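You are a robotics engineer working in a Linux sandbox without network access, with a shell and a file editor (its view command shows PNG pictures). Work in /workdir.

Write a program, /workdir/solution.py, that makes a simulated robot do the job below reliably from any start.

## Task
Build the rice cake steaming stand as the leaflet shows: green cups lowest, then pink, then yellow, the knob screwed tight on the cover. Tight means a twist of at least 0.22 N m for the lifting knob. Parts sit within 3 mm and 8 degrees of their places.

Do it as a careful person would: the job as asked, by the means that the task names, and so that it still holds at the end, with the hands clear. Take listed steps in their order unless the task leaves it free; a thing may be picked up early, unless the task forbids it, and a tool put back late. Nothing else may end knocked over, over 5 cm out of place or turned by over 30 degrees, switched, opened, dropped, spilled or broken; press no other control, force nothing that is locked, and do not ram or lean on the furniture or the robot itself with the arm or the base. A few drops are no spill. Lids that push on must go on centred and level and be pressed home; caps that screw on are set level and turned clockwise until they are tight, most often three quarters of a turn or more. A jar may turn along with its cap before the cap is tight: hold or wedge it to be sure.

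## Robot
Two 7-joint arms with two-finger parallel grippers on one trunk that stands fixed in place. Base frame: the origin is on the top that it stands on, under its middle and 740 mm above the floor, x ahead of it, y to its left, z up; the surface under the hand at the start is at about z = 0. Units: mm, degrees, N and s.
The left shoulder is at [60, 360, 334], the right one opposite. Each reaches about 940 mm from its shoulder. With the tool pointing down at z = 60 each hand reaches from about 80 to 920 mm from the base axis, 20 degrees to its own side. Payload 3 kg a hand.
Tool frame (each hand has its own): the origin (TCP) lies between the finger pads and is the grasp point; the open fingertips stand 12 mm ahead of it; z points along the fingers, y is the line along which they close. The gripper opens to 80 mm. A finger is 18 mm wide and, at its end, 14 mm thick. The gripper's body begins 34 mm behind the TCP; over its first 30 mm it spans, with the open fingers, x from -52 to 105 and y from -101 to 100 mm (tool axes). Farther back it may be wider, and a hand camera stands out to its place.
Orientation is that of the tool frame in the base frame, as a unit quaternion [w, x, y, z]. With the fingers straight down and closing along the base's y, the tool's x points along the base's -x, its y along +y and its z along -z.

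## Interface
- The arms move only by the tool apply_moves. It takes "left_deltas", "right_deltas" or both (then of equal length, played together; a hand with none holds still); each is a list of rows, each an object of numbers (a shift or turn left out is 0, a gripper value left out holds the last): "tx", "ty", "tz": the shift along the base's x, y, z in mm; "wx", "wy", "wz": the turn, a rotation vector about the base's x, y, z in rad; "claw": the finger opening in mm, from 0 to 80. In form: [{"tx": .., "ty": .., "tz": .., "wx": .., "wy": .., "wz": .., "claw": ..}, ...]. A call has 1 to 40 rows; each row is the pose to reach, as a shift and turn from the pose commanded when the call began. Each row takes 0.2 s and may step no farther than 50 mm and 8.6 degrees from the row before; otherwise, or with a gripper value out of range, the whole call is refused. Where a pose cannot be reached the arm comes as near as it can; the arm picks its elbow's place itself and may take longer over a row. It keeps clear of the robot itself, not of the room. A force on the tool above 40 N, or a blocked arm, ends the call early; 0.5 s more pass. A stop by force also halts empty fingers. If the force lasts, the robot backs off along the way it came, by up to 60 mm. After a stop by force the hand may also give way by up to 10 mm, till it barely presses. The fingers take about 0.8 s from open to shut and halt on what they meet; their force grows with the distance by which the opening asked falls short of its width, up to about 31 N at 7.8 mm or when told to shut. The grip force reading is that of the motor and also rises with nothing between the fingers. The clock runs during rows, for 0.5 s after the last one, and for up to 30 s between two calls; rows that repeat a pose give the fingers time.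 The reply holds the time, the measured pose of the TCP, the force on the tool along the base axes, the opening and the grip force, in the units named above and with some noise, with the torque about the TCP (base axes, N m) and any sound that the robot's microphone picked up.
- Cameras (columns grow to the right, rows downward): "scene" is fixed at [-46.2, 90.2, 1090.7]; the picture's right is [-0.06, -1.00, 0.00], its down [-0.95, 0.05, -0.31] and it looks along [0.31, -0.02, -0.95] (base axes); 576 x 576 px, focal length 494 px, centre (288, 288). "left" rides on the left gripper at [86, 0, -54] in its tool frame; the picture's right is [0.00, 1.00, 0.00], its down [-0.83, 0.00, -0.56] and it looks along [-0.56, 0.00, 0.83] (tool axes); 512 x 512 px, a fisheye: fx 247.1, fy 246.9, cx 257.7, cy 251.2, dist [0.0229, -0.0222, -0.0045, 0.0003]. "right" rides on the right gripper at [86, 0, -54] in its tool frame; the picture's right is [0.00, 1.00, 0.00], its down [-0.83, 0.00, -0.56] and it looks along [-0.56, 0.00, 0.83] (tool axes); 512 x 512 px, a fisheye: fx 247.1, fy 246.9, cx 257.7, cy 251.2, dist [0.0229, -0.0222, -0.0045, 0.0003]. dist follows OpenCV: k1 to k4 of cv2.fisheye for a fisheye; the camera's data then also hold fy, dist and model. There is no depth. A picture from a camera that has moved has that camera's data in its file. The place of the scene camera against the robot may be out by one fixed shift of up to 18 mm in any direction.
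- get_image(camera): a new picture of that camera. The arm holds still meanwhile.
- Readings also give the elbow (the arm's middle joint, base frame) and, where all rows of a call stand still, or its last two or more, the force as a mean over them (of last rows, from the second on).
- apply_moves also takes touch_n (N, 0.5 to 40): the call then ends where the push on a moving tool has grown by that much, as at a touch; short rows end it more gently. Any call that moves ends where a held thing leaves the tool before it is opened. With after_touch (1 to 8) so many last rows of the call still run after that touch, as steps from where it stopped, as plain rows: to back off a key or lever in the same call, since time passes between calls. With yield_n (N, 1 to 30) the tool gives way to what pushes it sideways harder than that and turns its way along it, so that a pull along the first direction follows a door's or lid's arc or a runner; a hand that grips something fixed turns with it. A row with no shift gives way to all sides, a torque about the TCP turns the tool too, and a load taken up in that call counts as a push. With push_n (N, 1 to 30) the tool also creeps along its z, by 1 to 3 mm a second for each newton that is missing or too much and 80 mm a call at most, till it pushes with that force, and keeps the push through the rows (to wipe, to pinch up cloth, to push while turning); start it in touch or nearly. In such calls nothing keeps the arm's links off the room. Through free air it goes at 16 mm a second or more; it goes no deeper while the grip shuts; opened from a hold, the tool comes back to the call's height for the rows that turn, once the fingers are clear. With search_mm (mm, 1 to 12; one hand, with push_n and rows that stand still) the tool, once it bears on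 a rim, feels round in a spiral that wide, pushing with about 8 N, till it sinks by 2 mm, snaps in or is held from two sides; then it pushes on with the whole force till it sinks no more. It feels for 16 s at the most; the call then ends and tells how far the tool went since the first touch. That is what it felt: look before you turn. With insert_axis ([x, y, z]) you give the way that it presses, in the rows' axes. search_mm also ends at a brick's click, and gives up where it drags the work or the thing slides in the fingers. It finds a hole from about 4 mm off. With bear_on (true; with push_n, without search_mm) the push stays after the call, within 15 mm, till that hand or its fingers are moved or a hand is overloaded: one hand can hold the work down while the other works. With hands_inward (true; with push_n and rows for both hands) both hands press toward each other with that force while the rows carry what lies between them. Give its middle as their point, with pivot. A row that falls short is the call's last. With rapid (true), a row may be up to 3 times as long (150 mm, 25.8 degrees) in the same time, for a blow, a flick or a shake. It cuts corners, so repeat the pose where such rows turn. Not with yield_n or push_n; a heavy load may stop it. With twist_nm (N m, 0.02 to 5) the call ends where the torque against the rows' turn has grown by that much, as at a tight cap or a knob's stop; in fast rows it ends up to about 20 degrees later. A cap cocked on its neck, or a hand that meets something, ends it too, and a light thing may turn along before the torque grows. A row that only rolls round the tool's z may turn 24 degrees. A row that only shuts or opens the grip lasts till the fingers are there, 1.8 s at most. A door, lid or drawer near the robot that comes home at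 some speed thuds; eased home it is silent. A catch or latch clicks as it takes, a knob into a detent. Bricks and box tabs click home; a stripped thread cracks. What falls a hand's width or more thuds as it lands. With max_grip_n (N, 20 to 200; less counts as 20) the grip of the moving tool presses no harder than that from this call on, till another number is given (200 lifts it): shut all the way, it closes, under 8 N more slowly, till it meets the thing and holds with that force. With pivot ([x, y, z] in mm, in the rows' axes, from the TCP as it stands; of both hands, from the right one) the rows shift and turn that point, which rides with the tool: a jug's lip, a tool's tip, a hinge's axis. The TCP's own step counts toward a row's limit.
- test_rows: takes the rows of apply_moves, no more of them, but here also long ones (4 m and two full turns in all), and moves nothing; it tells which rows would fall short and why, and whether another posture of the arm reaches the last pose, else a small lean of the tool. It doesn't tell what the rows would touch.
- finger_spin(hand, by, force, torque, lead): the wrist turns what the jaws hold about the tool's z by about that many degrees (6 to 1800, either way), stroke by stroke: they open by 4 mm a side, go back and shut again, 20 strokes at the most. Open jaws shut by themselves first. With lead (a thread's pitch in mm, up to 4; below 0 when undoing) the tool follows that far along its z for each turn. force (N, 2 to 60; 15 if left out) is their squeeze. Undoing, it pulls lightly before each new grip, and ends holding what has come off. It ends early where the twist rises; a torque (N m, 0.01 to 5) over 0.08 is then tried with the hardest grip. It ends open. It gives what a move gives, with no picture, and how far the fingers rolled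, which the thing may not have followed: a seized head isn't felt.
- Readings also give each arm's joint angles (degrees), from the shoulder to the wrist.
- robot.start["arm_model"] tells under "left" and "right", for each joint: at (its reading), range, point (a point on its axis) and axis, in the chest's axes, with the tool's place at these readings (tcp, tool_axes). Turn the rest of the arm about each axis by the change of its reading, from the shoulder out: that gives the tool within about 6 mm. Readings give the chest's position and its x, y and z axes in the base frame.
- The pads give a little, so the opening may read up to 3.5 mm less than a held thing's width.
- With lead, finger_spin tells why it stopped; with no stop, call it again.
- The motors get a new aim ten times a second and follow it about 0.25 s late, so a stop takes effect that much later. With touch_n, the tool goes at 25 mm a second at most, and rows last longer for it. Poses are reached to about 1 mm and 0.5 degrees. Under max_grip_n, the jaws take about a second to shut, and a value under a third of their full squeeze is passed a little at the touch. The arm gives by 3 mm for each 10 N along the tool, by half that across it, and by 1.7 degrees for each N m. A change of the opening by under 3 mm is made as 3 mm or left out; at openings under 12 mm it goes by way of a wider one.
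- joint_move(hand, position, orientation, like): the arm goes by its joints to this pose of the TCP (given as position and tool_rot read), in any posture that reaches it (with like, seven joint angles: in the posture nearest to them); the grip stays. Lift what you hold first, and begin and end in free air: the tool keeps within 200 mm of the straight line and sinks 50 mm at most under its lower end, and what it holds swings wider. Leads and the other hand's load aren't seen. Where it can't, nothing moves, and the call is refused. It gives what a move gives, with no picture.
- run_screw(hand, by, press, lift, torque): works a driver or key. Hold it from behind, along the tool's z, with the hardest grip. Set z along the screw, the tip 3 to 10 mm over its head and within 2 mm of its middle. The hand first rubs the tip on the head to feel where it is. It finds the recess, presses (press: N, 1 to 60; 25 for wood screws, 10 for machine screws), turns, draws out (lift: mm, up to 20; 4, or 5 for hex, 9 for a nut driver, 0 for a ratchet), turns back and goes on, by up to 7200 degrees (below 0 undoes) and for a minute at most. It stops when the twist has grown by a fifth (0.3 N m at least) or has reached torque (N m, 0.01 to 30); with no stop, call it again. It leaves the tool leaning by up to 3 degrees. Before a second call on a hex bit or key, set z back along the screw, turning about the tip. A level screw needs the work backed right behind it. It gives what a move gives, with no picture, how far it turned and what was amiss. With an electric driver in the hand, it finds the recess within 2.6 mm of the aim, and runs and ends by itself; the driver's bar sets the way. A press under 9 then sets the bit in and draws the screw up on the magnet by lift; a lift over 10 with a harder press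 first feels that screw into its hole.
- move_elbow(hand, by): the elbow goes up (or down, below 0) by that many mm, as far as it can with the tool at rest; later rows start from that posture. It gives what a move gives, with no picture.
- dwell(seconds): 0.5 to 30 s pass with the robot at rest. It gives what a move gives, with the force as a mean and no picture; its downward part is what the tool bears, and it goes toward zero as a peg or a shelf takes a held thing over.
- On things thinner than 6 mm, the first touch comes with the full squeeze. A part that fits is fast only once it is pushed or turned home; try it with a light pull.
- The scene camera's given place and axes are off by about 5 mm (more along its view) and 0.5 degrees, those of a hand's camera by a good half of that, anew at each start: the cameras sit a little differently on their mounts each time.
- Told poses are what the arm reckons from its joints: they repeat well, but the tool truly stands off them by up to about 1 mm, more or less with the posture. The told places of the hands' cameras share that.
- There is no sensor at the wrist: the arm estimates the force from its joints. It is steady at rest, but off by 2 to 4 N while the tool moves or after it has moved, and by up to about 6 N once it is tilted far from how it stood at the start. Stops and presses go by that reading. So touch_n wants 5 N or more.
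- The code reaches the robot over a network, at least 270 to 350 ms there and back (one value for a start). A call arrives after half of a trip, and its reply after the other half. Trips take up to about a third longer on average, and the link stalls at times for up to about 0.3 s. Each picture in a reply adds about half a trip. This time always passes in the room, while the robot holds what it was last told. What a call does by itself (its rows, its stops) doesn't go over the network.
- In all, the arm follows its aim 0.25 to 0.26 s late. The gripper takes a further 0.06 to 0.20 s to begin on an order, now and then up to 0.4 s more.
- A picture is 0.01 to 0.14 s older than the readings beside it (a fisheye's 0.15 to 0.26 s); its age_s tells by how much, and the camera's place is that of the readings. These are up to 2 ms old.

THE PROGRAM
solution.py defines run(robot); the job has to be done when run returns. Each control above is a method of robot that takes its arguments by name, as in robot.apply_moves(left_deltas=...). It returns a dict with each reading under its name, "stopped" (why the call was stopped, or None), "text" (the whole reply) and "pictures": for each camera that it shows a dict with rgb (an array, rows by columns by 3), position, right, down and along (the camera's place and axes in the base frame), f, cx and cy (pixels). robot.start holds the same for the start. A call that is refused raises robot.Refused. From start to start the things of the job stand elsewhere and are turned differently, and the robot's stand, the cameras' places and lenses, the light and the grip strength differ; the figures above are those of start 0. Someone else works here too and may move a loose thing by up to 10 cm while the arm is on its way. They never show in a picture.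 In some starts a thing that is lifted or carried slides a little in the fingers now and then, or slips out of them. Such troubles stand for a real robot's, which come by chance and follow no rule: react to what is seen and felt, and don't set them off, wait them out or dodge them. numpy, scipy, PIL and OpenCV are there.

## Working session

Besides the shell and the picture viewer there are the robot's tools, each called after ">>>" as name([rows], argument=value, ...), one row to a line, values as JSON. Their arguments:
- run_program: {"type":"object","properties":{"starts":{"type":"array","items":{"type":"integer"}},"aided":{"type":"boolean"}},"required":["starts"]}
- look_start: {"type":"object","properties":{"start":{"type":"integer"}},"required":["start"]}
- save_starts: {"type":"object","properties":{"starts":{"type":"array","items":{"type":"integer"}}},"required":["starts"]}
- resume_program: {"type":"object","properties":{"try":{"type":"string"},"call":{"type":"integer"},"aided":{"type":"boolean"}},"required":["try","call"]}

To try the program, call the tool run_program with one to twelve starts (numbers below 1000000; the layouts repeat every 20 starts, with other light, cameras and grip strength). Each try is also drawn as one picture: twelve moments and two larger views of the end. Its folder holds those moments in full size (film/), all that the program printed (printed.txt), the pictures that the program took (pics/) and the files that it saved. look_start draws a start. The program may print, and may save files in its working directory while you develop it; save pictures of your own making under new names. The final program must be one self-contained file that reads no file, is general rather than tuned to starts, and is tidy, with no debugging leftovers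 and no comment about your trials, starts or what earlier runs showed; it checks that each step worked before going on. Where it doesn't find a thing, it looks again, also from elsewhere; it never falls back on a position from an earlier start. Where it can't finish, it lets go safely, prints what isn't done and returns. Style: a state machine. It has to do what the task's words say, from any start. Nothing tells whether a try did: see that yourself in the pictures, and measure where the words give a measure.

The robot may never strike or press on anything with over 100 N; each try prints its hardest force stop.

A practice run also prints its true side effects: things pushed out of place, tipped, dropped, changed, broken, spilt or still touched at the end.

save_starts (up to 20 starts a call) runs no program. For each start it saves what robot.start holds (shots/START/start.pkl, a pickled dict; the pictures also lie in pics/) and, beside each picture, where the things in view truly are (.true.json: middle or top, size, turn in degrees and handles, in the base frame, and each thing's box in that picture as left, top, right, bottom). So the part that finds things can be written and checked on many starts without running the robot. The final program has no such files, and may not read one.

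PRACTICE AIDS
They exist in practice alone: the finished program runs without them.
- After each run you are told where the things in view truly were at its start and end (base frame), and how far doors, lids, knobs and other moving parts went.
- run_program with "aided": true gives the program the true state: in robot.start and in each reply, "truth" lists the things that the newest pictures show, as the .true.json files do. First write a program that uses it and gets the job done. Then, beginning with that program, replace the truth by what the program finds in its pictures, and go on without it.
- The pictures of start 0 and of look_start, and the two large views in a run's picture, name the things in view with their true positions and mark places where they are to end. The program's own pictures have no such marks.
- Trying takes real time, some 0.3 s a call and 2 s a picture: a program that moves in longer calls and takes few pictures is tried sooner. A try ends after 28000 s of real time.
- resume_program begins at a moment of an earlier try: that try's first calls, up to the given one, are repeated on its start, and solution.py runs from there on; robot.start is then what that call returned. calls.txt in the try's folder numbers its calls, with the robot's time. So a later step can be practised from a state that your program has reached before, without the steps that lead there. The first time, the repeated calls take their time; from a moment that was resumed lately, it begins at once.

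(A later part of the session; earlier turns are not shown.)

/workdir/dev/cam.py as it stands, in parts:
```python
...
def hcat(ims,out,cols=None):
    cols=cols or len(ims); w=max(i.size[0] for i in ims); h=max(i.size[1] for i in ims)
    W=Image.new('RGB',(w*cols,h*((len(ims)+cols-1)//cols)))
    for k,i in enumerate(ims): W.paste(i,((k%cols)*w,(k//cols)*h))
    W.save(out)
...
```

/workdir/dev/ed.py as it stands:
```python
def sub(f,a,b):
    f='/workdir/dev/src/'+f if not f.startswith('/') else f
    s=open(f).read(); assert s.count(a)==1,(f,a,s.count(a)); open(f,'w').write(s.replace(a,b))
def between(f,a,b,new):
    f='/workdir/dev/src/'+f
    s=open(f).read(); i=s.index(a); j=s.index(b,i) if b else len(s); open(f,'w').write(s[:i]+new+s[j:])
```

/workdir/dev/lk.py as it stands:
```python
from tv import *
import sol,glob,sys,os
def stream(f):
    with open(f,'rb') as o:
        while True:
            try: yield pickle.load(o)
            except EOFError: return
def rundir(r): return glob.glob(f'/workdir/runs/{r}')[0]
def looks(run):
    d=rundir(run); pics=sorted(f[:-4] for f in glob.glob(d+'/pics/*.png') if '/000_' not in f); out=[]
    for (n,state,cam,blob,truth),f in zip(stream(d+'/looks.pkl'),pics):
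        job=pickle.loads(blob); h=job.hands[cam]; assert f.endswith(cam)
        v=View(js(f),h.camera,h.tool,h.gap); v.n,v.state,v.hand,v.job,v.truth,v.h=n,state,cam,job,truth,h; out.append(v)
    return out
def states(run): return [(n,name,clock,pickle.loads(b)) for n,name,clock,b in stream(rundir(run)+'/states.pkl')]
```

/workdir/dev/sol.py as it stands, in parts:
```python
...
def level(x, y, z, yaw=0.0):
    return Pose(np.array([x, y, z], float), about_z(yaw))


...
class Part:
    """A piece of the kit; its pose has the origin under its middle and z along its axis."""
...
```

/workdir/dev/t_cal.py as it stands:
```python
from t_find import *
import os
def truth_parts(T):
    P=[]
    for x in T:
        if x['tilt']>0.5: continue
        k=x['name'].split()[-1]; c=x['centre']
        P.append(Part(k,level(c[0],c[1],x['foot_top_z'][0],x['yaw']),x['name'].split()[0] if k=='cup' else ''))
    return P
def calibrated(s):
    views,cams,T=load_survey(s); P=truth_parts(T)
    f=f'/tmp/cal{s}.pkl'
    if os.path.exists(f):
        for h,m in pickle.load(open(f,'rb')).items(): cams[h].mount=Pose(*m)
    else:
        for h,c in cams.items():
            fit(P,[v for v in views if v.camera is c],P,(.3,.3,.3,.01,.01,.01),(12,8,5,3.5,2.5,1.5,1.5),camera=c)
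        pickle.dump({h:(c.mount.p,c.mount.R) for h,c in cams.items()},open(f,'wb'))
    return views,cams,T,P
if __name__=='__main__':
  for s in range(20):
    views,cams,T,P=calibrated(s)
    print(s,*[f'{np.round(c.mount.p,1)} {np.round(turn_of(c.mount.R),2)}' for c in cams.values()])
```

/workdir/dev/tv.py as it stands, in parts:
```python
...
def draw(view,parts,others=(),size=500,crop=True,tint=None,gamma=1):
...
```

```bash
cd /workdir/dev; W=400 ./lg 018_start19 | sed -E "s/'//g; s/\[-?[0-9]+,-?[0-9]+,-?[0-9]+,-?[0-9]+,-?[0-9]+,-?[0-9]+,(-?[0-9]+)\]/q\1/" | cut -c1-230 | head -120
```

```text
--- choose @406 step 17
--- inspect @406 step 17
407 730s joint l q19 -> [490.5,423.6,309.1] [-8,-18,1,142,-2,56,19] g 43.6 F [0.3,-0.5,0.6] T 0.1
408 732s joint l q2 -> [158.1,727.4,364.1] [-71,-31,-4,144,-2,67,2] g 43.6 F [1.6,0.2,0.4] T 0.16
409 735s joint r q29 -> [525.1,-453.0,259.3] [-23,-6,10,137,6,51,29] g 55.6 F [-0.2,-2.0,0.0] T -0.06
410 737s joint r q62 -> [478.7,-36.8,114.3] [25,19,11,130,7,35,62] g 55.6 F [1.0,-1.6,0.9] T 0.03
411 look right
412 740s joint r q17 -> [603.1,-24.4,279.6] [22,21,11,98,-4,66,17] g 55.6 F [-1.1,-0.9,-0.6] T -0.09
413 742s joint r q-4 -> [478.6,-32.9,113.8] [25,21,13,125,-9,42,-3] g 55.6 F [1.2,0.5,1.2] T 0.06
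414 look right
    knob [474.8,-36.1,14.0] t0.0 y-0.3
--- choose @414 step 17
--- approach @414 step 17
415 745s apply r {claw: 48.0} -> [478.2,-33.1,113.8] q-3 g 47.6 F [1.8,0.4,0.9] T 0.07
416 746s joint r q2 -> [474.8,-36.3,95.1] [30,20,8,132,-6,28,2] g 47.6 F [0.0,-1.6,1.1] T 0.04
417 look right
    mark[approach] 0.77 knob [476.1,-35.1,14.0] t0.0 y-0.3
    knob [476.1,-35.1,14.0] t0.0 y-0.3
--- grasp @417 step 17
418 750s apply r {tx: 1.26,ty: 1.18,tz: -60.09} -> [476.2,-35.1,35.2] q3 g 47.6 F [-0.6,-2.7,1.5] T 0.06
419 751s apply r {claw: 0.0} -> [476.2,-35.1,35.0] q3 g 32.2 F [-0.7,-2.6,1.4] T 0.07
420 752s apply r {tx: -1.44,ty: -0.99,tz: 60.0,wy: -0.01} -> [474.8,-36.6,94.8] q3 g 32.2 F [1.0,-2.4,-0.2] T -0.08
--- carry @420 step 17
421 754s joint r q0 -> [523.0,-44.1,112.5] [27,22,7,125,-5,33,0] g 32.2 F [0.5,-1.8,-1.8] T -0.14
422 756s joint r q8 -> [376.3,10.1,235.8] [34,-3,16,137,1,46,8] g 32.2 F [2.1,-2.1,-0.3] T 0.02
423 look right
    load knob [0.3,-0.2,19.8] t178.4 y-43.9 rod base [305.7,-49.7,14.0] t0.0 y2.9 top cover [305.8,-49.9,167.8] t0.1 y0.3
--- screw @423 step 17
424 758s apply r {tx: -70.05,ty: -59.02,tz: -2.53,wx: -0.02,wy: 0.02,wz: 0.04} -> [306.5,-49.7,231.9] q4 g 32.2 F [1.1,-1.1,0.2] T -0.04
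425 763s apply r {wz: 2.94} -> [306.8,-49.8,232.1] q-156 g 32.2 F [0.1,-0.4,0.6] T -0.12
426 764s apply r {tx: -1.76,ty: -0.5,tz: -4.83} -> [305.2,-50.3,227.3] q-157 g 32.2 F [-0.1,-2.2,-0.5] T -0.12
427 765s apply r {tx: -0.16,tz: -7.03,wz: -0.01} -> [305.4,-49.9,220.4] q-156 g 32.2 F [0.1,-3.0,0.7] T -0.1
428 767s apply r {tx: -0.36,ty: -0.4,tz: -8.13} -> [304.7,-50.5,217.0] q-156 g 32.3 F [-0.6,-2.2,1.8] T -0.05 stopped in row 6 (right hand): the force on the tool changed by as much as was asked; the commanded pose now lies on the
429 776s apply r {wz: -4.19} -> [306.3,-50.3,216.5] q70 g 32.3 F [-3.0,-4.6,2.8] T -0.14
--- release @429 step 17
430 777s apply r {claw: 48.0} -> [306.3,-50.3,216.5] q70 g 48.2 F [-1.0,-0.8,-1.2] T -0.15
431 778s apply r {tz: 25.0} -> [306.5,-49.4,240.2] q70 g 48.2 F [2.2,-2.6,0.5] T -0.17
432 look right
    mark[find_placed] 0.21 knob [305.4,-49.8,196.9] t1.6 y0.0
!!! setback the part does not sit in its place
    cover [305.8,-49.9,167.8] t0.1 y0.3
--- recover @432 step 17
433 780s apply r {claw: 62.2} -> [306.5,-49.5,240.1] q70 g 62.3 F [2.3,-2.5,0.5] T -0.16
--- survey @433 step 17
434 782s joint r q25 -> [441.5,-235.1,286.3] [7,-20,10,146,4,59,25] g 62.3 F [-0.4,-2.0,1.1] T -0.23
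435 784s joint r q-20 -> [440.1,-484.2,329.8] [-13,-20,-3,139,-5,71,-20] g 62.3 F [1.6,-1.1,-1.4] T -0.04
436 look right
437 787s joint r q14 -> [441.9,-215.0,329.4] [-3,-20,21,137,11,72,14] g 62.3 F [1.6,-2.2,-0.1] T -0.05
438 look right
439 790s joint r q4 -> [431.2,-493.2,347.2] [-38,-26,16,140,9,70,4] g 62.3 F [1.5,-2.0,-1.2] T -0.15
440 791s joint r q-6 -> [249.2,-689.5,364.1] [-71,-32,10,145,6,67,-5] g 62.3 F [0.9,-0.2,1.9] T -0.12
441 794s joint l q30 -> [441.1,101.8,329.5] [-6,-13,36,129,14,70,30] g 43.6 F [0.6,-0.4,0.8] T 0.05
442 look left
443 797s joint l q-10 -> [427.6,379.5,330.1] [-6,-26,4,143,0,72,-10] g 43.6 F [1.3,-1.1,1.0] T 0.09
444 look left
    | base [306.1,-49.8,14.0] t0.0 y2.9 | tier [305.8,-49.3,36.2] t0.2 y2.4 | green cup [276.6,-85.1,27.1] t0.2 y-29.2 | green cup [339.8,-80.4,27.3] t0.3 y27.6 | green cup [270.4,-18.2,27.2] t0.3 y-20.6 | green cup [337.2,-15.2,2
--- choose @444 step 17
--- inspect @444 step 17
!!! setback no place was found to look from
    knob [97.8,409.4,6.5] t51.0 y-42.4
--- recover @444 step 17
445 800s apply l {claw: 57.6} -> [427.2,379.1,329.8] q-10 g 57.6 F [1.0,-1.5,0.5] T 0.15
--- survey @445 step 17
446 801s joint l q-23 -> [394.6,403.0,329.3] [-6,-32,0,149,-4,72,-22] g 57.6 F [0.6,-0.7,1.8] T 0.2
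447 look left
448 804s joint l q13 -> [454.6,260.2,335.1] [-2,-21,15,138,5,70,14] g 57.6 F [-0.3,0.5,0.5] T 0.1
449 806s joint l q49 -> [450.7,80.2,329.5] [4,-9,28,127,14,68,50] g 57.6 F [-0.4,-0.2,0.7] T 0.14
450 look left
451 809s joint l q26 -> [463.8,506.2,352.7] [-33,-20,12,136,5,67,26] g 57.6 F [0.0,-0.1,0.2] T 0.08
452 811s joint l q2 -> [158.7,726.3,364.4] [-71,-32,-4,145,-2,67,2] g 57.6 F [1.3,0.4,0.2] T 0.09
453 814s joint r q-4 -> [435.7,-254.8,329.6] [-3,-22,17,140,6,72,-4] g 62.3 F [1.1,-2.7,0.2] T -0.38
454 look right
455 817s joint r q-5 -> [447.1,-488.5,329.8] [-4,-18,-12,137,-5,72,-5] g 62.3 F [-0.2,-1.2,-0.1] T 0.01
456 look right
    | base [305.5,-49.6,14.0] t0.0 y2.9 | tier [305.2,-49.0,36.2] t0.2 y2.4 | green cup [276.0,-84.8,27.1] t0.2 y-29.2 | green cup [339.2,-80.2,27.3] t0.3 y27.6 | green cup [269.8,-17.9,27.2] t0.3 y-20.6 | green cup [336.6,-15.0,2
--- choose @456 step 17
--- inspect @456 step 17
457 822s joint r q-6 -> [249.8,-688.6,364.1] [-71,-32,10,144,6,67,-5] g 62.3 F [0.7,-1.8,0.5] T -0.08
458 826s joint l q-24 -> [545.3,202.1,231.1] [-17,2,38,132,-14,48,-24] g 57.6 F [0.3,0.6,0.7] T 0.15
459 829s joint l q-31 -> [581.5,132.6,426.6] [-32,2,58,103,-7,76,-31] g 57.6 F [0.6,0.2,1.4] T 0.0
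460 831s joint l q-36 -> [173.4,-209.3,171.5] [19,28,57,128,-22,28,-36] g 57.6 F [1.0,-0.6,0.2] T 0.07
461 look left
462 833s joint l q-37 -> [198.9,-227.6,186.2] [20,29,56,122,-21,33,-37] g 57.6 F [0.2,-0.4,0.6] T 0.11
463 835s joint l q-65 -> [190.1,-223.6,172.1] [40,22,36,123,3,31,-65] g 57.6 F [1.0,-0.2,0.5] T 0.04
464 look left
!!! setback the knob is not where it was
    cpu 1.8
    knob [95.5,-303.2,6.7] t50.7 y42.5
--- recover @464 step 17
--- survey @464 step 17
465 837s joint l q-64 -> [245.8,-240.4,239.5] [37,20,35,114,3,43,-64] g 57.6 F [-0.6,-1.0,0.7] T -0.09
466 840s joint l q-13 -> [469.4,371.3,328.8] [-19,-19,16,136,3,71,-13] g 57.6 F [0.3,-2.6,2.0] T 0.13
467 look left
468 842s joint l q0 -> [425.1,105.4,329.8] [-1,-14,34,130,8,72,0] g 57.6 F [1.6,-1.1,0.2] T 0.14
469 look left
470 846s joint l q2 -> [158.0,727.4,363.8] [-71,-31,-4,144,-2,67,2] g 57.6 F [0.6,-1.4,1.0] T 0.23
471 849s joint r q35 -> [446.2,-134.1,329.8] [-8,-16,33,132,16,70,35] g 62.3 F [-0.3,-1.0,0.0] T -0.2
472 look right
473 852s joint r q5 -> [392.2,-460.3,329.7] [-10,-30,-6,147,-3,73,5] g 62.3 F [2.1,-1.7,0.2] T -0.07
474 look right
    cpu 4.1
    | base [305.7,-50.2,14.0] t0.0 y2.9 | tier [305.4,-49.6,36.2] t0.2 y2.4 | green cup [276.2,-85.4,27.1] t0.2 y-29.2 | green cup [339.4,-80.8,27.3] t0.3 y27.6 | green cup [270.0,-18.5,27.2] t0.3 y-20.6 | green cup [336.8,-15.6,2
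--- choose @474 step 17
--- inspect @474 step 17
475 858s joint r q-35 -> [509.9,-111.2,259.5] [17,3,13,125,-5,59,-35] g 62.3 F [0.1,-1.0,-0.2] T -0.27
476 860s joint r q-75 -> [226.1,279.2,175.1] [38,35,39,104,-8,44,-75] g 62.3 F [1.7,-1.9,-0.2] T -0.17
477 look right
478 863s joint r q-76 -> [312.0,241.1,84.5] [44,40,25,103,-22,42,-76] g 62.3 F [-0.4,-3.7,0.1] T -0.17
479 864s joint r q-52 -> [191.0,238.8,175.1] [41,23,35,121,-1,29,-52] g 62.3 F [0.0,-1.8,0.3] T -0.09
480 look right
!!! setback the knob is not where it was
    knob [105.7,341.0,17.9] t92.7 y-5.4
--- recover @480 step 17
--- survey @480 step 17
481 867s joint r q-48 -> [489.2,-145.6,261.2] [7,-6,21,136,-2,50,-48] g 62.3 F [0.4,-0.1,0.8] T -0.14
482 869s joint r q-44 -> [357.0,-495.4,329.5] [-28,-36,7,152,-3,71,-44] g 62.3 F [1.2,0.0,-1.9] T -0.13
483 look right
484 872s joint r q7 -> [444.6,-272.0,329.6] [-24,-25,33,139,16,73,8] g 62.3 F [-1.0,-2.9,1.2] T -0.13
485 look right
486 875s joint r q-6 -> [249.5,-690.4,364.1] [-71,-32,10,144,6,67,-5] g 62.3 F [1.7,-1.8,-0.9] T -0.1
```

```bash
cd /workdir/dev; cat > /tmp/t.py <<'EOF'
import sys; sys.path.insert(0,'/workdir/dev')
from lk import *
L={v.n:v for v in looks('018_start19')}
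k=Part('knob',level(305.4,-49.8,195.5)); ims=[]
v=L[432]; ims+=[draw(v,[k],size=330,crop=False),draw(v,[k],size=330),draw(v,[k],size=330,tint='black')]
v=L[438]; ims+=[draw(v,[k],size=330,crop=False)]
v=L[444]; f=Part('knob',level(97.8,409.4,6.5)); ims+=[draw(v,[f],size=330,crop=False),draw(v,[f],size=330)]
hcat(ims,'/tmp/a.png',3)
EOF
python3 /tmp/t.py
```

```text
Traceback (most recent call last):
  File "/tmp/t.py", line 3, in <module>
    L={v.n:v for v in looks('018_start19')}
                      ~~~~~^^^^^^^^^^^^^^^
  File "/workdir/dev/lk.py", line 12, in looks
    job=pickle.loads(blob); h=job.hands[cam]; assert f.endswith(cam)
                                                     ~~~~~~~~~~^^^^^
AssertionError
```

View /tmp/a.png

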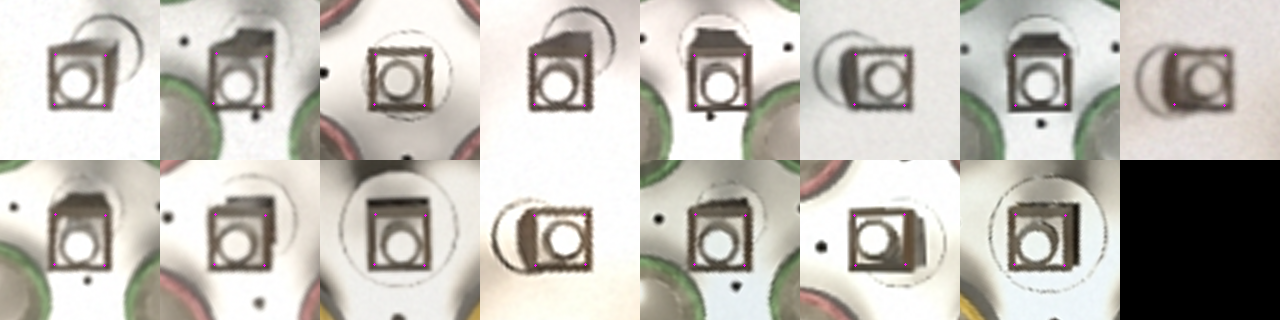

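```bash
cd /workdir/dev; ls /workdir/runs/018_start19/pics/*.png | xargs -n1 basename | head -8 | tr '\n' ' '; ls /workdir/runs/018_start19/pics/*.png | wc -l; grep -c " look " /workdir/runs/018_start19/log.txt; python3 - <<'EOF'
from ed import *
sub('/workdir/dev/lk.py',"    for (n,state,cam,blob,truth),f in zip(stream(d+'/looks.pkl'),pics):","    S=list(stream(d+'/looks.pkl'))\n    for (n,state,cam,blob,truth),f in zip(S,pics[-len(S):]):")
EOF
rm /tmp/a.png; python3 /tmp/t.py
```

```text
454_left.png 459_right.png 462_right.png 465_right.png 471_right.png 481_right.png 485_right.png 487_right.png 46
46xargs: basename: terminated by signal 13
```

View /tmp/a.png

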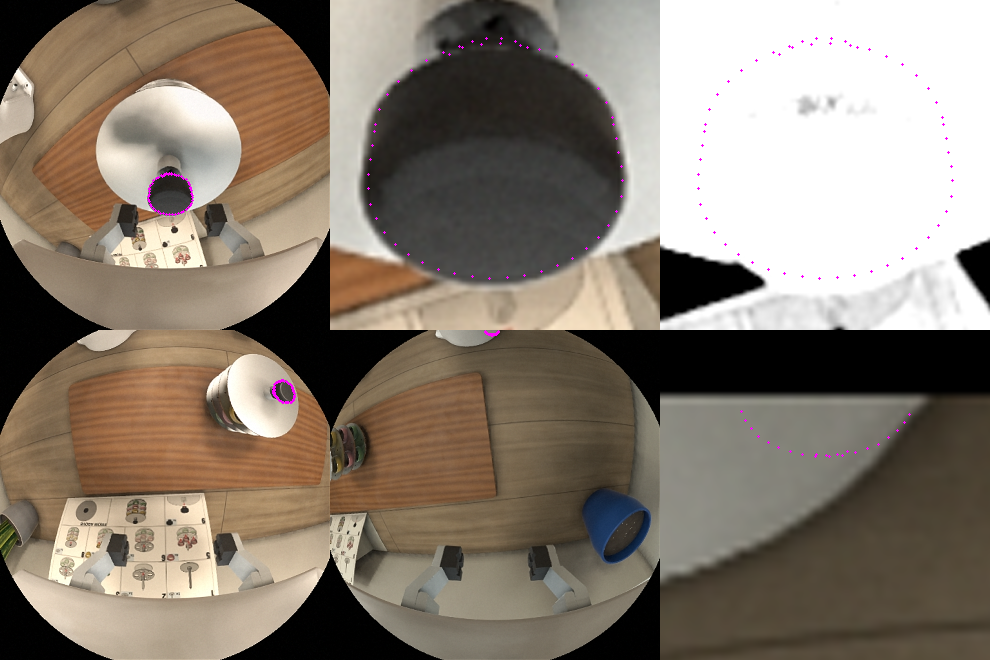

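```bash
cd /workdir/dev; cat data.py | head -30; ls t_*.py | tr '\n' ' '; cat t_lay.py | head -30
```

```text
import pickle,glob,numpy as np
def survey(s):
    f=glob.glob(f'/workdir/runs/00[89]_start{s}/shots.pkl')[0]
    S=pickle.load(open(f,'rb'))
    T={}
    for t,c,r in S:
        for x in r['truth']: T[(x['name'],tuple(x['centre']))]=x
    return [(c,r['pictures'][c]) for t,c,r in S],list(T.values())
SY={0:100,1:50,2:-50,3:50,4:50,5:-130,6:100,7:250,8:-50,9:-50,10:-50,11:50,12:-50,13:50,14:0,15:50,16:150,17:-50,18:50,19:-50}
t_b.py t_bore.py t_c.py t_c2.py t_c3.py t_c4.py t_c5.py t_cal.py t_cal2.py t_cal3.py t_cup.py t_d15.py t_dbg.py t_dbg2.py t_find.py t_find2.py t_k.py t_lay.py t_plan.py t_prof.py t_rf.py t_rod.py t_seat.py t_self.py t_self2.py t_self3.py t_self4.py t_tip.py t_tip2.py from t_cal import *
import sol,glob
def layout(s):
    f=f'/tmp/lay{s}.pkl'
    if os.path.exists(f): return pickle.load(open(f,'rb'))
    views,cams,T,P=calibrated(s); b=find_board([views[3],views[5]]); room=Room(b,[0,0]); F=discover(views,room,[],KIT)
    for x in T:
        c=np.array(x['centre']); p=min(F,key=lambda p:norm(p.middle-c))
        if p.kind=='cup' and x['tilt']>30:
            d=np.abs(c[:2]-b)-BOARD_HALF; way=(180 if c[0]<300 else 0) if d[0]>d[1] else -90
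            R=about_z(way)@about_y(x['tilt']); p.pose=Pose(c-15*R[:,2],R)
    k=[p for p in F if p.kind=='knob'][0]
    if s not in(3,6,7,14): k.pose=level(*k.middle[:2],14)
    for p in F: p.checked=True
    pickle.dump((b,F),open(f,'wb')); return b,F
if __name__=='__main__':
    for s in map(int,sys.argv[1:]): print(s,len(layout(s)[1]),end='; ')
```

```bash
cd /workdir/dev; wc -l src/*; cat src/10_base.py src/20_arm.py
```

```text
  188 src/10_base.py
   83 src/20_arm.py
   98 src/30_room.py
  345 src/40_vision.py
  182 src/45_find.py
  281 src/50_hand.py
  111 src/55_grasps.py
  478 src/60_job.py
 1766 total
"""Builds the rice cake steaming stand: three tiers of cups on a square rod, cover and knob.

Lengths are in mm, angles in degrees, forces in N; poses are in the robot's base frame.
"""
import itertools
from dataclasses import dataclass, replace
from functools import cached_property, partial

import cv2
import numpy as np
from scipy.spatial.distance import cdist
from scipy.spatial.transform import Rotation

# ---------------------------------------------------------------- the kit and the bench

COLOURS = ('green', 'pink', 'yellow')           # from the lowest tier up
PLATES = ('tier', 'cover')
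FLAT = ('base', *PLATES)
LEAFLET = [('base', ''), *(sort for colour in COLOURS for sort in [('tier', '')] + [('cup', colour)] * 4),
           ('cover', ''), ('knob', '')]
SOLIDS = {                                      # cylinders along a part: radius, from, to
    'base': ((60.5, 0, 7), (13.4, 7, 22), (6, 22, 174.5), (3, 174.5, 183.5)),
    'tier': ((73.8, 0, 3), (10.9, 3, 44)),
    'cover': ((73.8, 0, 3), (10.9, 3, 22)),
    'cup': ((15.5, 0, 12), (21.85, 12, 30)),
    'knob': ((8, 0, 11), (16.2, 11, 25)),
}
HEIGHT = {kind: solids[-1][2] for kind, solids in SOLIDS.items()}
WIDTH = {kind: max(solid[0] for solid in solids) for kind, solids in SOLIDS.items()}
COLLAR, PLATE, CUP_FOOT = 22, 3, 12
ROD_HALF, ROD_CHAMFER, BORE_HALF, SEAT_RADIUS = 5.0, 3.0, 5.45, 17.2
SEATS = np.array([[x, y, 0] for x, y in ((1, 1), (-1, 1), (-1, -1), (1, -1))]) * 48 / np.sqrt(2)
BOARD_TOP, BOARD_HALF = 14.0, np.array([161.0, 413.0])
UP = np.array([0.0, 0.0, 1.0])


# ---------------------------------------------------------------- geometry

def norm(v):
    return np.sqrt(np.einsum('...i,...i', v, v))


def unit(v):
    return v / (norm(v)[..., None] + 1e-12)


def turn(vector):
    """The rotation by a rotation vector in degrees."""
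    return cv2.Rodrigues(np.radians(np.asarray(vector, float)))[0]


def turn_of(R):
    """The rotation vector of a rotation, in degrees."""
    return Rotation.from_matrix(R).as_rotvec(degrees=True)


def about_z(angle):
    c, s = np.cos(np.radians(angle)), np.sin(np.radians(angle))
    o = np.zeros_like(c)
    return np.stack([c, -s, o, s, c, o, o, o, o + 1], -1).reshape(np.shape(c) + (3, 3))


def about_y(angle):
    c, s = np.cos(np.radians(angle)), np.sin(np.radians(angle))
    o = np.zeros_like(c)
    return np.stack([c, o, s, o, o + 1, o, -s, o, c], -1).reshape(np.shape(c) + (3, 3))


def swing(a, b):
    """The shortest rotation that takes the direction a to b."""
    axis = np.cross(a, b)
    return turn(unit(axis) * np.degrees(np.arctan2(norm(axis), a @ b)))


def bearing(v):
    return np.degrees(np.arctan2(v[1], v[0]))


def wrap(angle, period=360):
    return (angle + period / 2) % period - period / 2


def spokes(count):
    """Level unit vectors, evenly spread."""
    a = (np.arange(count) + 0.5) * 2 * np.pi / count
    return np.c_[np.cos(a), np.sin(a), 0 * a]


@dataclass(eq=False)
class Pose:
    p: np.ndarray
    R: np.ndarray

    def __matmul__(self, other):
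        return Pose(self.p + self.R @ other.p, self.R @ other.R)

    def __add__(self, shift):
        return Pose(self.p + shift, self.R)

    def inverse(self):
        return Pose(-self.p @ self.R, self.R.T)

    def place(self, points):
        return self.p + points @ self.R.T

    def local(self, points):
        return (points - self.p) @ self.R

    @property
    def axis(self):
        return self.R[:, 2]

    @property
    def tilt(self):
        return np.degrees(np.arccos(np.clip(self.R[2, 2], -1, 1)))

    @property
    def yaw(self):
        return bearing((swing(self.axis, UP) @ self.R)[:, 0])


def level(x, y, z, yaw=0.0):
    return Pose(np.array([x, y, z], float), about_z(yaw))


def name_of(sort):
    return ' '.join(sort[::-1]).strip()


@dataclass(eq=False)
class Part:
    """A piece of the kit; its pose has the origin under its middle and z along its axis."""
    kind: str
    pose: Pose
    colour: str = ''
    checked: bool = False       # whether it is certain which way up it lies
    shifts: int = 0             # how often it has been put aside

    @property
    def sort(self):
        return self.kind, self.colour

    @property
    def name(self):
        return name_of(self.sort)

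    @property
    def middle(self):
        return self.pose.p + self.pose.axis * HEIGHT[self.kind] / 2

    def skin(self, spacing):
        """Points on the part's surface, in its own axes."""
        rings = []
        for radius, low, high in SOLIDS[self.kind]:
            radii = np.arange(radius, 0, -1.5 * spacing) if radius > 20 else [radius]
            heights = np.linspace(low, high, 2 + int((high - low) / spacing))
            for r, z in {*((radius, z) for z in heights), *((r, high) for r in radii)}:
                rings.append(r * spokes(max(6, int(6.3 * r / spacing))) + z * UP)
        return np.concatenate(rings)

    def underside(self):
        """The height of its lowest point."""
        slope = np.sin(np.radians(self.pose.tilt))
        return min(self.pose.p[2] + z * self.pose.axis[2] - radius * slope
                   for radius, *ends in SOLIDS[self.kind] for z in ends)

    def hides(self, points, eye, margin=0.0, own=False):
        """Tells for each point whether the part lies between it and the eye. Points of its own
        are not hidden by the cylinder that they belong to."""
        start = self.pose.local(points)
        way = self.pose.local(eye) - start
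        rise = np.where(np.abs(way[:, 2]) < 1e-6, 1e-6, way[:, 2])
        nearest = -(start[:, :2] * way[:, :2]).sum(1) / ((way[:, :2] ** 2).sum(1) + 1e-9)
        hidden = np.zeros(len(points), bool)
        for radius, low, high in SOLIDS[self.kind]:
            a, b = (low - margin - start[:, 2]) / rise, (high + margin - start[:, 2]) / rise
            a, b = np.maximum(np.minimum(a, b), 0), np.minimum(np.maximum(a, b), 1)
            at = start[:, :2] + np.clip(nearest, a, b)[:, None] * way[:, :2]
            within = (norm(start[:, :2]) < radius + 0.1) & (np.abs(2 * start[:, 2] - low - high) < high - low + 0.2)
            hidden |= (a < b) & (norm(at) < radius + margin) & ~(own & within)
        return hidden


def apart(a, b):
    """The room between two parts, seen from above."""
    return norm((a.middle - b.middle)[:2]) - WIDTH[a.kind] - WIDTH[b.kind]


# ---------------------------------------------------------------- the arms

SIDE = {'left': 1, 'right': -1}
SHOULDER = {hand: np.array([60.0, 360.0 * side, 334.0]) for hand, side in SIDE.items()}
MIRROR = {'left': np.array([-1, 1, -1, 1, -1, 1, -1.0]), 'right': np.ones(7)}
LIMITS = np.array([[-164, 164], [-99, 99], [-164, 164], [6, 174], [-164, 164], [-33, 179],
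                   [-209, 119.0]])
CAMERA_AT = np.array([86, 0, -54.0])            # in the tool's axes
CAMERA_LOOKS = unit(np.array([-0.56, 0, 0.83]))
BODY = np.array([                               # boxes in the tool's axes: two opposite corners
    [[-19, -102, -62], [19, 102, -34]], [[-31, -103, -126], [31, 103, -62]],
    [[-53, -22, -86], [-25, 22, -43]], [[76, -14, -78], [104, 14, -46]],
    [[25, -10, -102], [85, 10, -64]]], float)
FINGER = np.array([[[-9, 0, -4], [9, 16, 12]], [[-10, 0, -16], [10, 21, -4]],
                   [[-10.5, 0, -34], [10.5, 26.5, -16]]], float)
BALLS = [np.array(balls, float) for balls in (   # that fill the right arm, link by link: x, y, z, radius
    [[0, 72, 0, 58], [0, -72, 0, 58]],
    [[-82, 0, -200, 64], [-82, 0, -110, 64], [-50, 0, -40, 62], [0, 55, 0, 60], [0, -55, 0, 60]],
    [[0, 0, -295, 64], [0, 0, -220, 62], [0, 45, -170, 50], [0, 80, -110, 42], [0, 82, -55, 45],
     [0, 80, 0, 52], [0, 0, 0, 60]],
    [[0, 0, -245, 55], [0, 0, -207, 58], [0, 0, -150, 52]])]
CORNERS = np.array(list(itertools.product((0, 1), repeat=3)))


def tool_axes(heading, lean=0.0):
    """Fingers down, then leant forward along the heading, which lowers the camera."""
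    return about_z(heading) @ about_y(-lean) @ np.diag([-1.0, 1, -1])


def finger_boxes(gap):
    one = FINGER + [0, gap / 2, 0]
    return np.concatenate([one, np.sort(one * [1, -1, 1], axis=1)])


def corners(boxes):
    return boxes[:, CORNERS, [0, 1, 2]]


def chain(hand, joints):
    """Positions and axes of the shoulder, elbow, wrist and tool, for rows of joint angles."""
    q = np.moveaxis(np.asarray(joints, float) * MIRROR[hand], -1, 0)
    turret = about_z(q[0])
    upper = turret @ about_y(q[1]) @ about_z(q[2])
    elbow = SHOULDER[hand] + upper @ [82.5, 0, 316]
    wrist = elbow + upper @ about_y(q[3]) @ [-82.5, 0, 384]
    lower = upper @ about_y(q[3]) @ about_z(q[4])
    flange = lower @ about_y(q[5])
    return (SHOULDER[hand], turret), (elbow, upper), (wrist, lower), (wrist + flange @ [-88, 0, 207], flange @ about_z(q[6]))


def forward(hand, joints):
    return chain(hand, joints)[-1]


def inverse(hand, pose):
    """All postures that reach a pose, over a grid of angles of the last joint."""
    q7 = np.arange(LIMITS[6, 0] + 1, LIMITS[6, 1], 1.0) * MIRROR[hand][6]
    R6 = pose.R @ about_z(-q7)
    reach = np.einsum('nji,nj->ni', R6, SHOULDER[hand] - pose.p + R6 @ [-88, 0, 207])
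    upper, lower = np.hypot(82.5, 316), np.hypot(82.5, 384)
    with np.errstate(invalid='ignore'):
        q4 = np.degrees(np.arccos((norm(reach) ** 2 - upper ** 2 - lower ** 2) / (2 * upper * lower))
                        + np.arctan2(82.5, 316) + np.arctan2(82.5, 384))
        back = about_y(-q4) @ [-82.5, 0, -316] + [82.5, 0, -384]
        spread = np.arccos(back[:, 2] / np.hypot(reach[:, 0], reach[:, 2]))
    found = []
    for wrist_way, shoulder_way in itertools.product((1, -1), repeat=2):
        q6 = np.degrees(np.arctan2(-reach[:, 0], reach[:, 2]) + wrist_way * spread)
        q5 = bearing(back.T) - bearing(np.einsum('nij,nj->in', about_y(q6), reach))
        R3 = R6 @ about_y(-q6) @ about_z(-q5) @ about_y(-q4)
        q1 = bearing(shoulder_way * R3[:, :, 2].T)
        q2 = shoulder_way * np.degrees(np.arccos(np.clip(R3[:, 2, 2], -1, 1)))
        q3 = bearing(shoulder_way * (R3[:, 2] * [-1, 1, 1]).T)
        found.append(np.c_[wrap(np.c_[q1, q2, q3, q4, q5, q6]), q7] * MIRROR[hand])
    found = np.concatenate(found)
    return found[slack(found) > 0]


def slack(joints):
    """How far the nearest joint is from its limit."""
    return np.minimum(joints - LIMITS[:, 0], LIMITS[:, 1] - joints).min(-1)
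```

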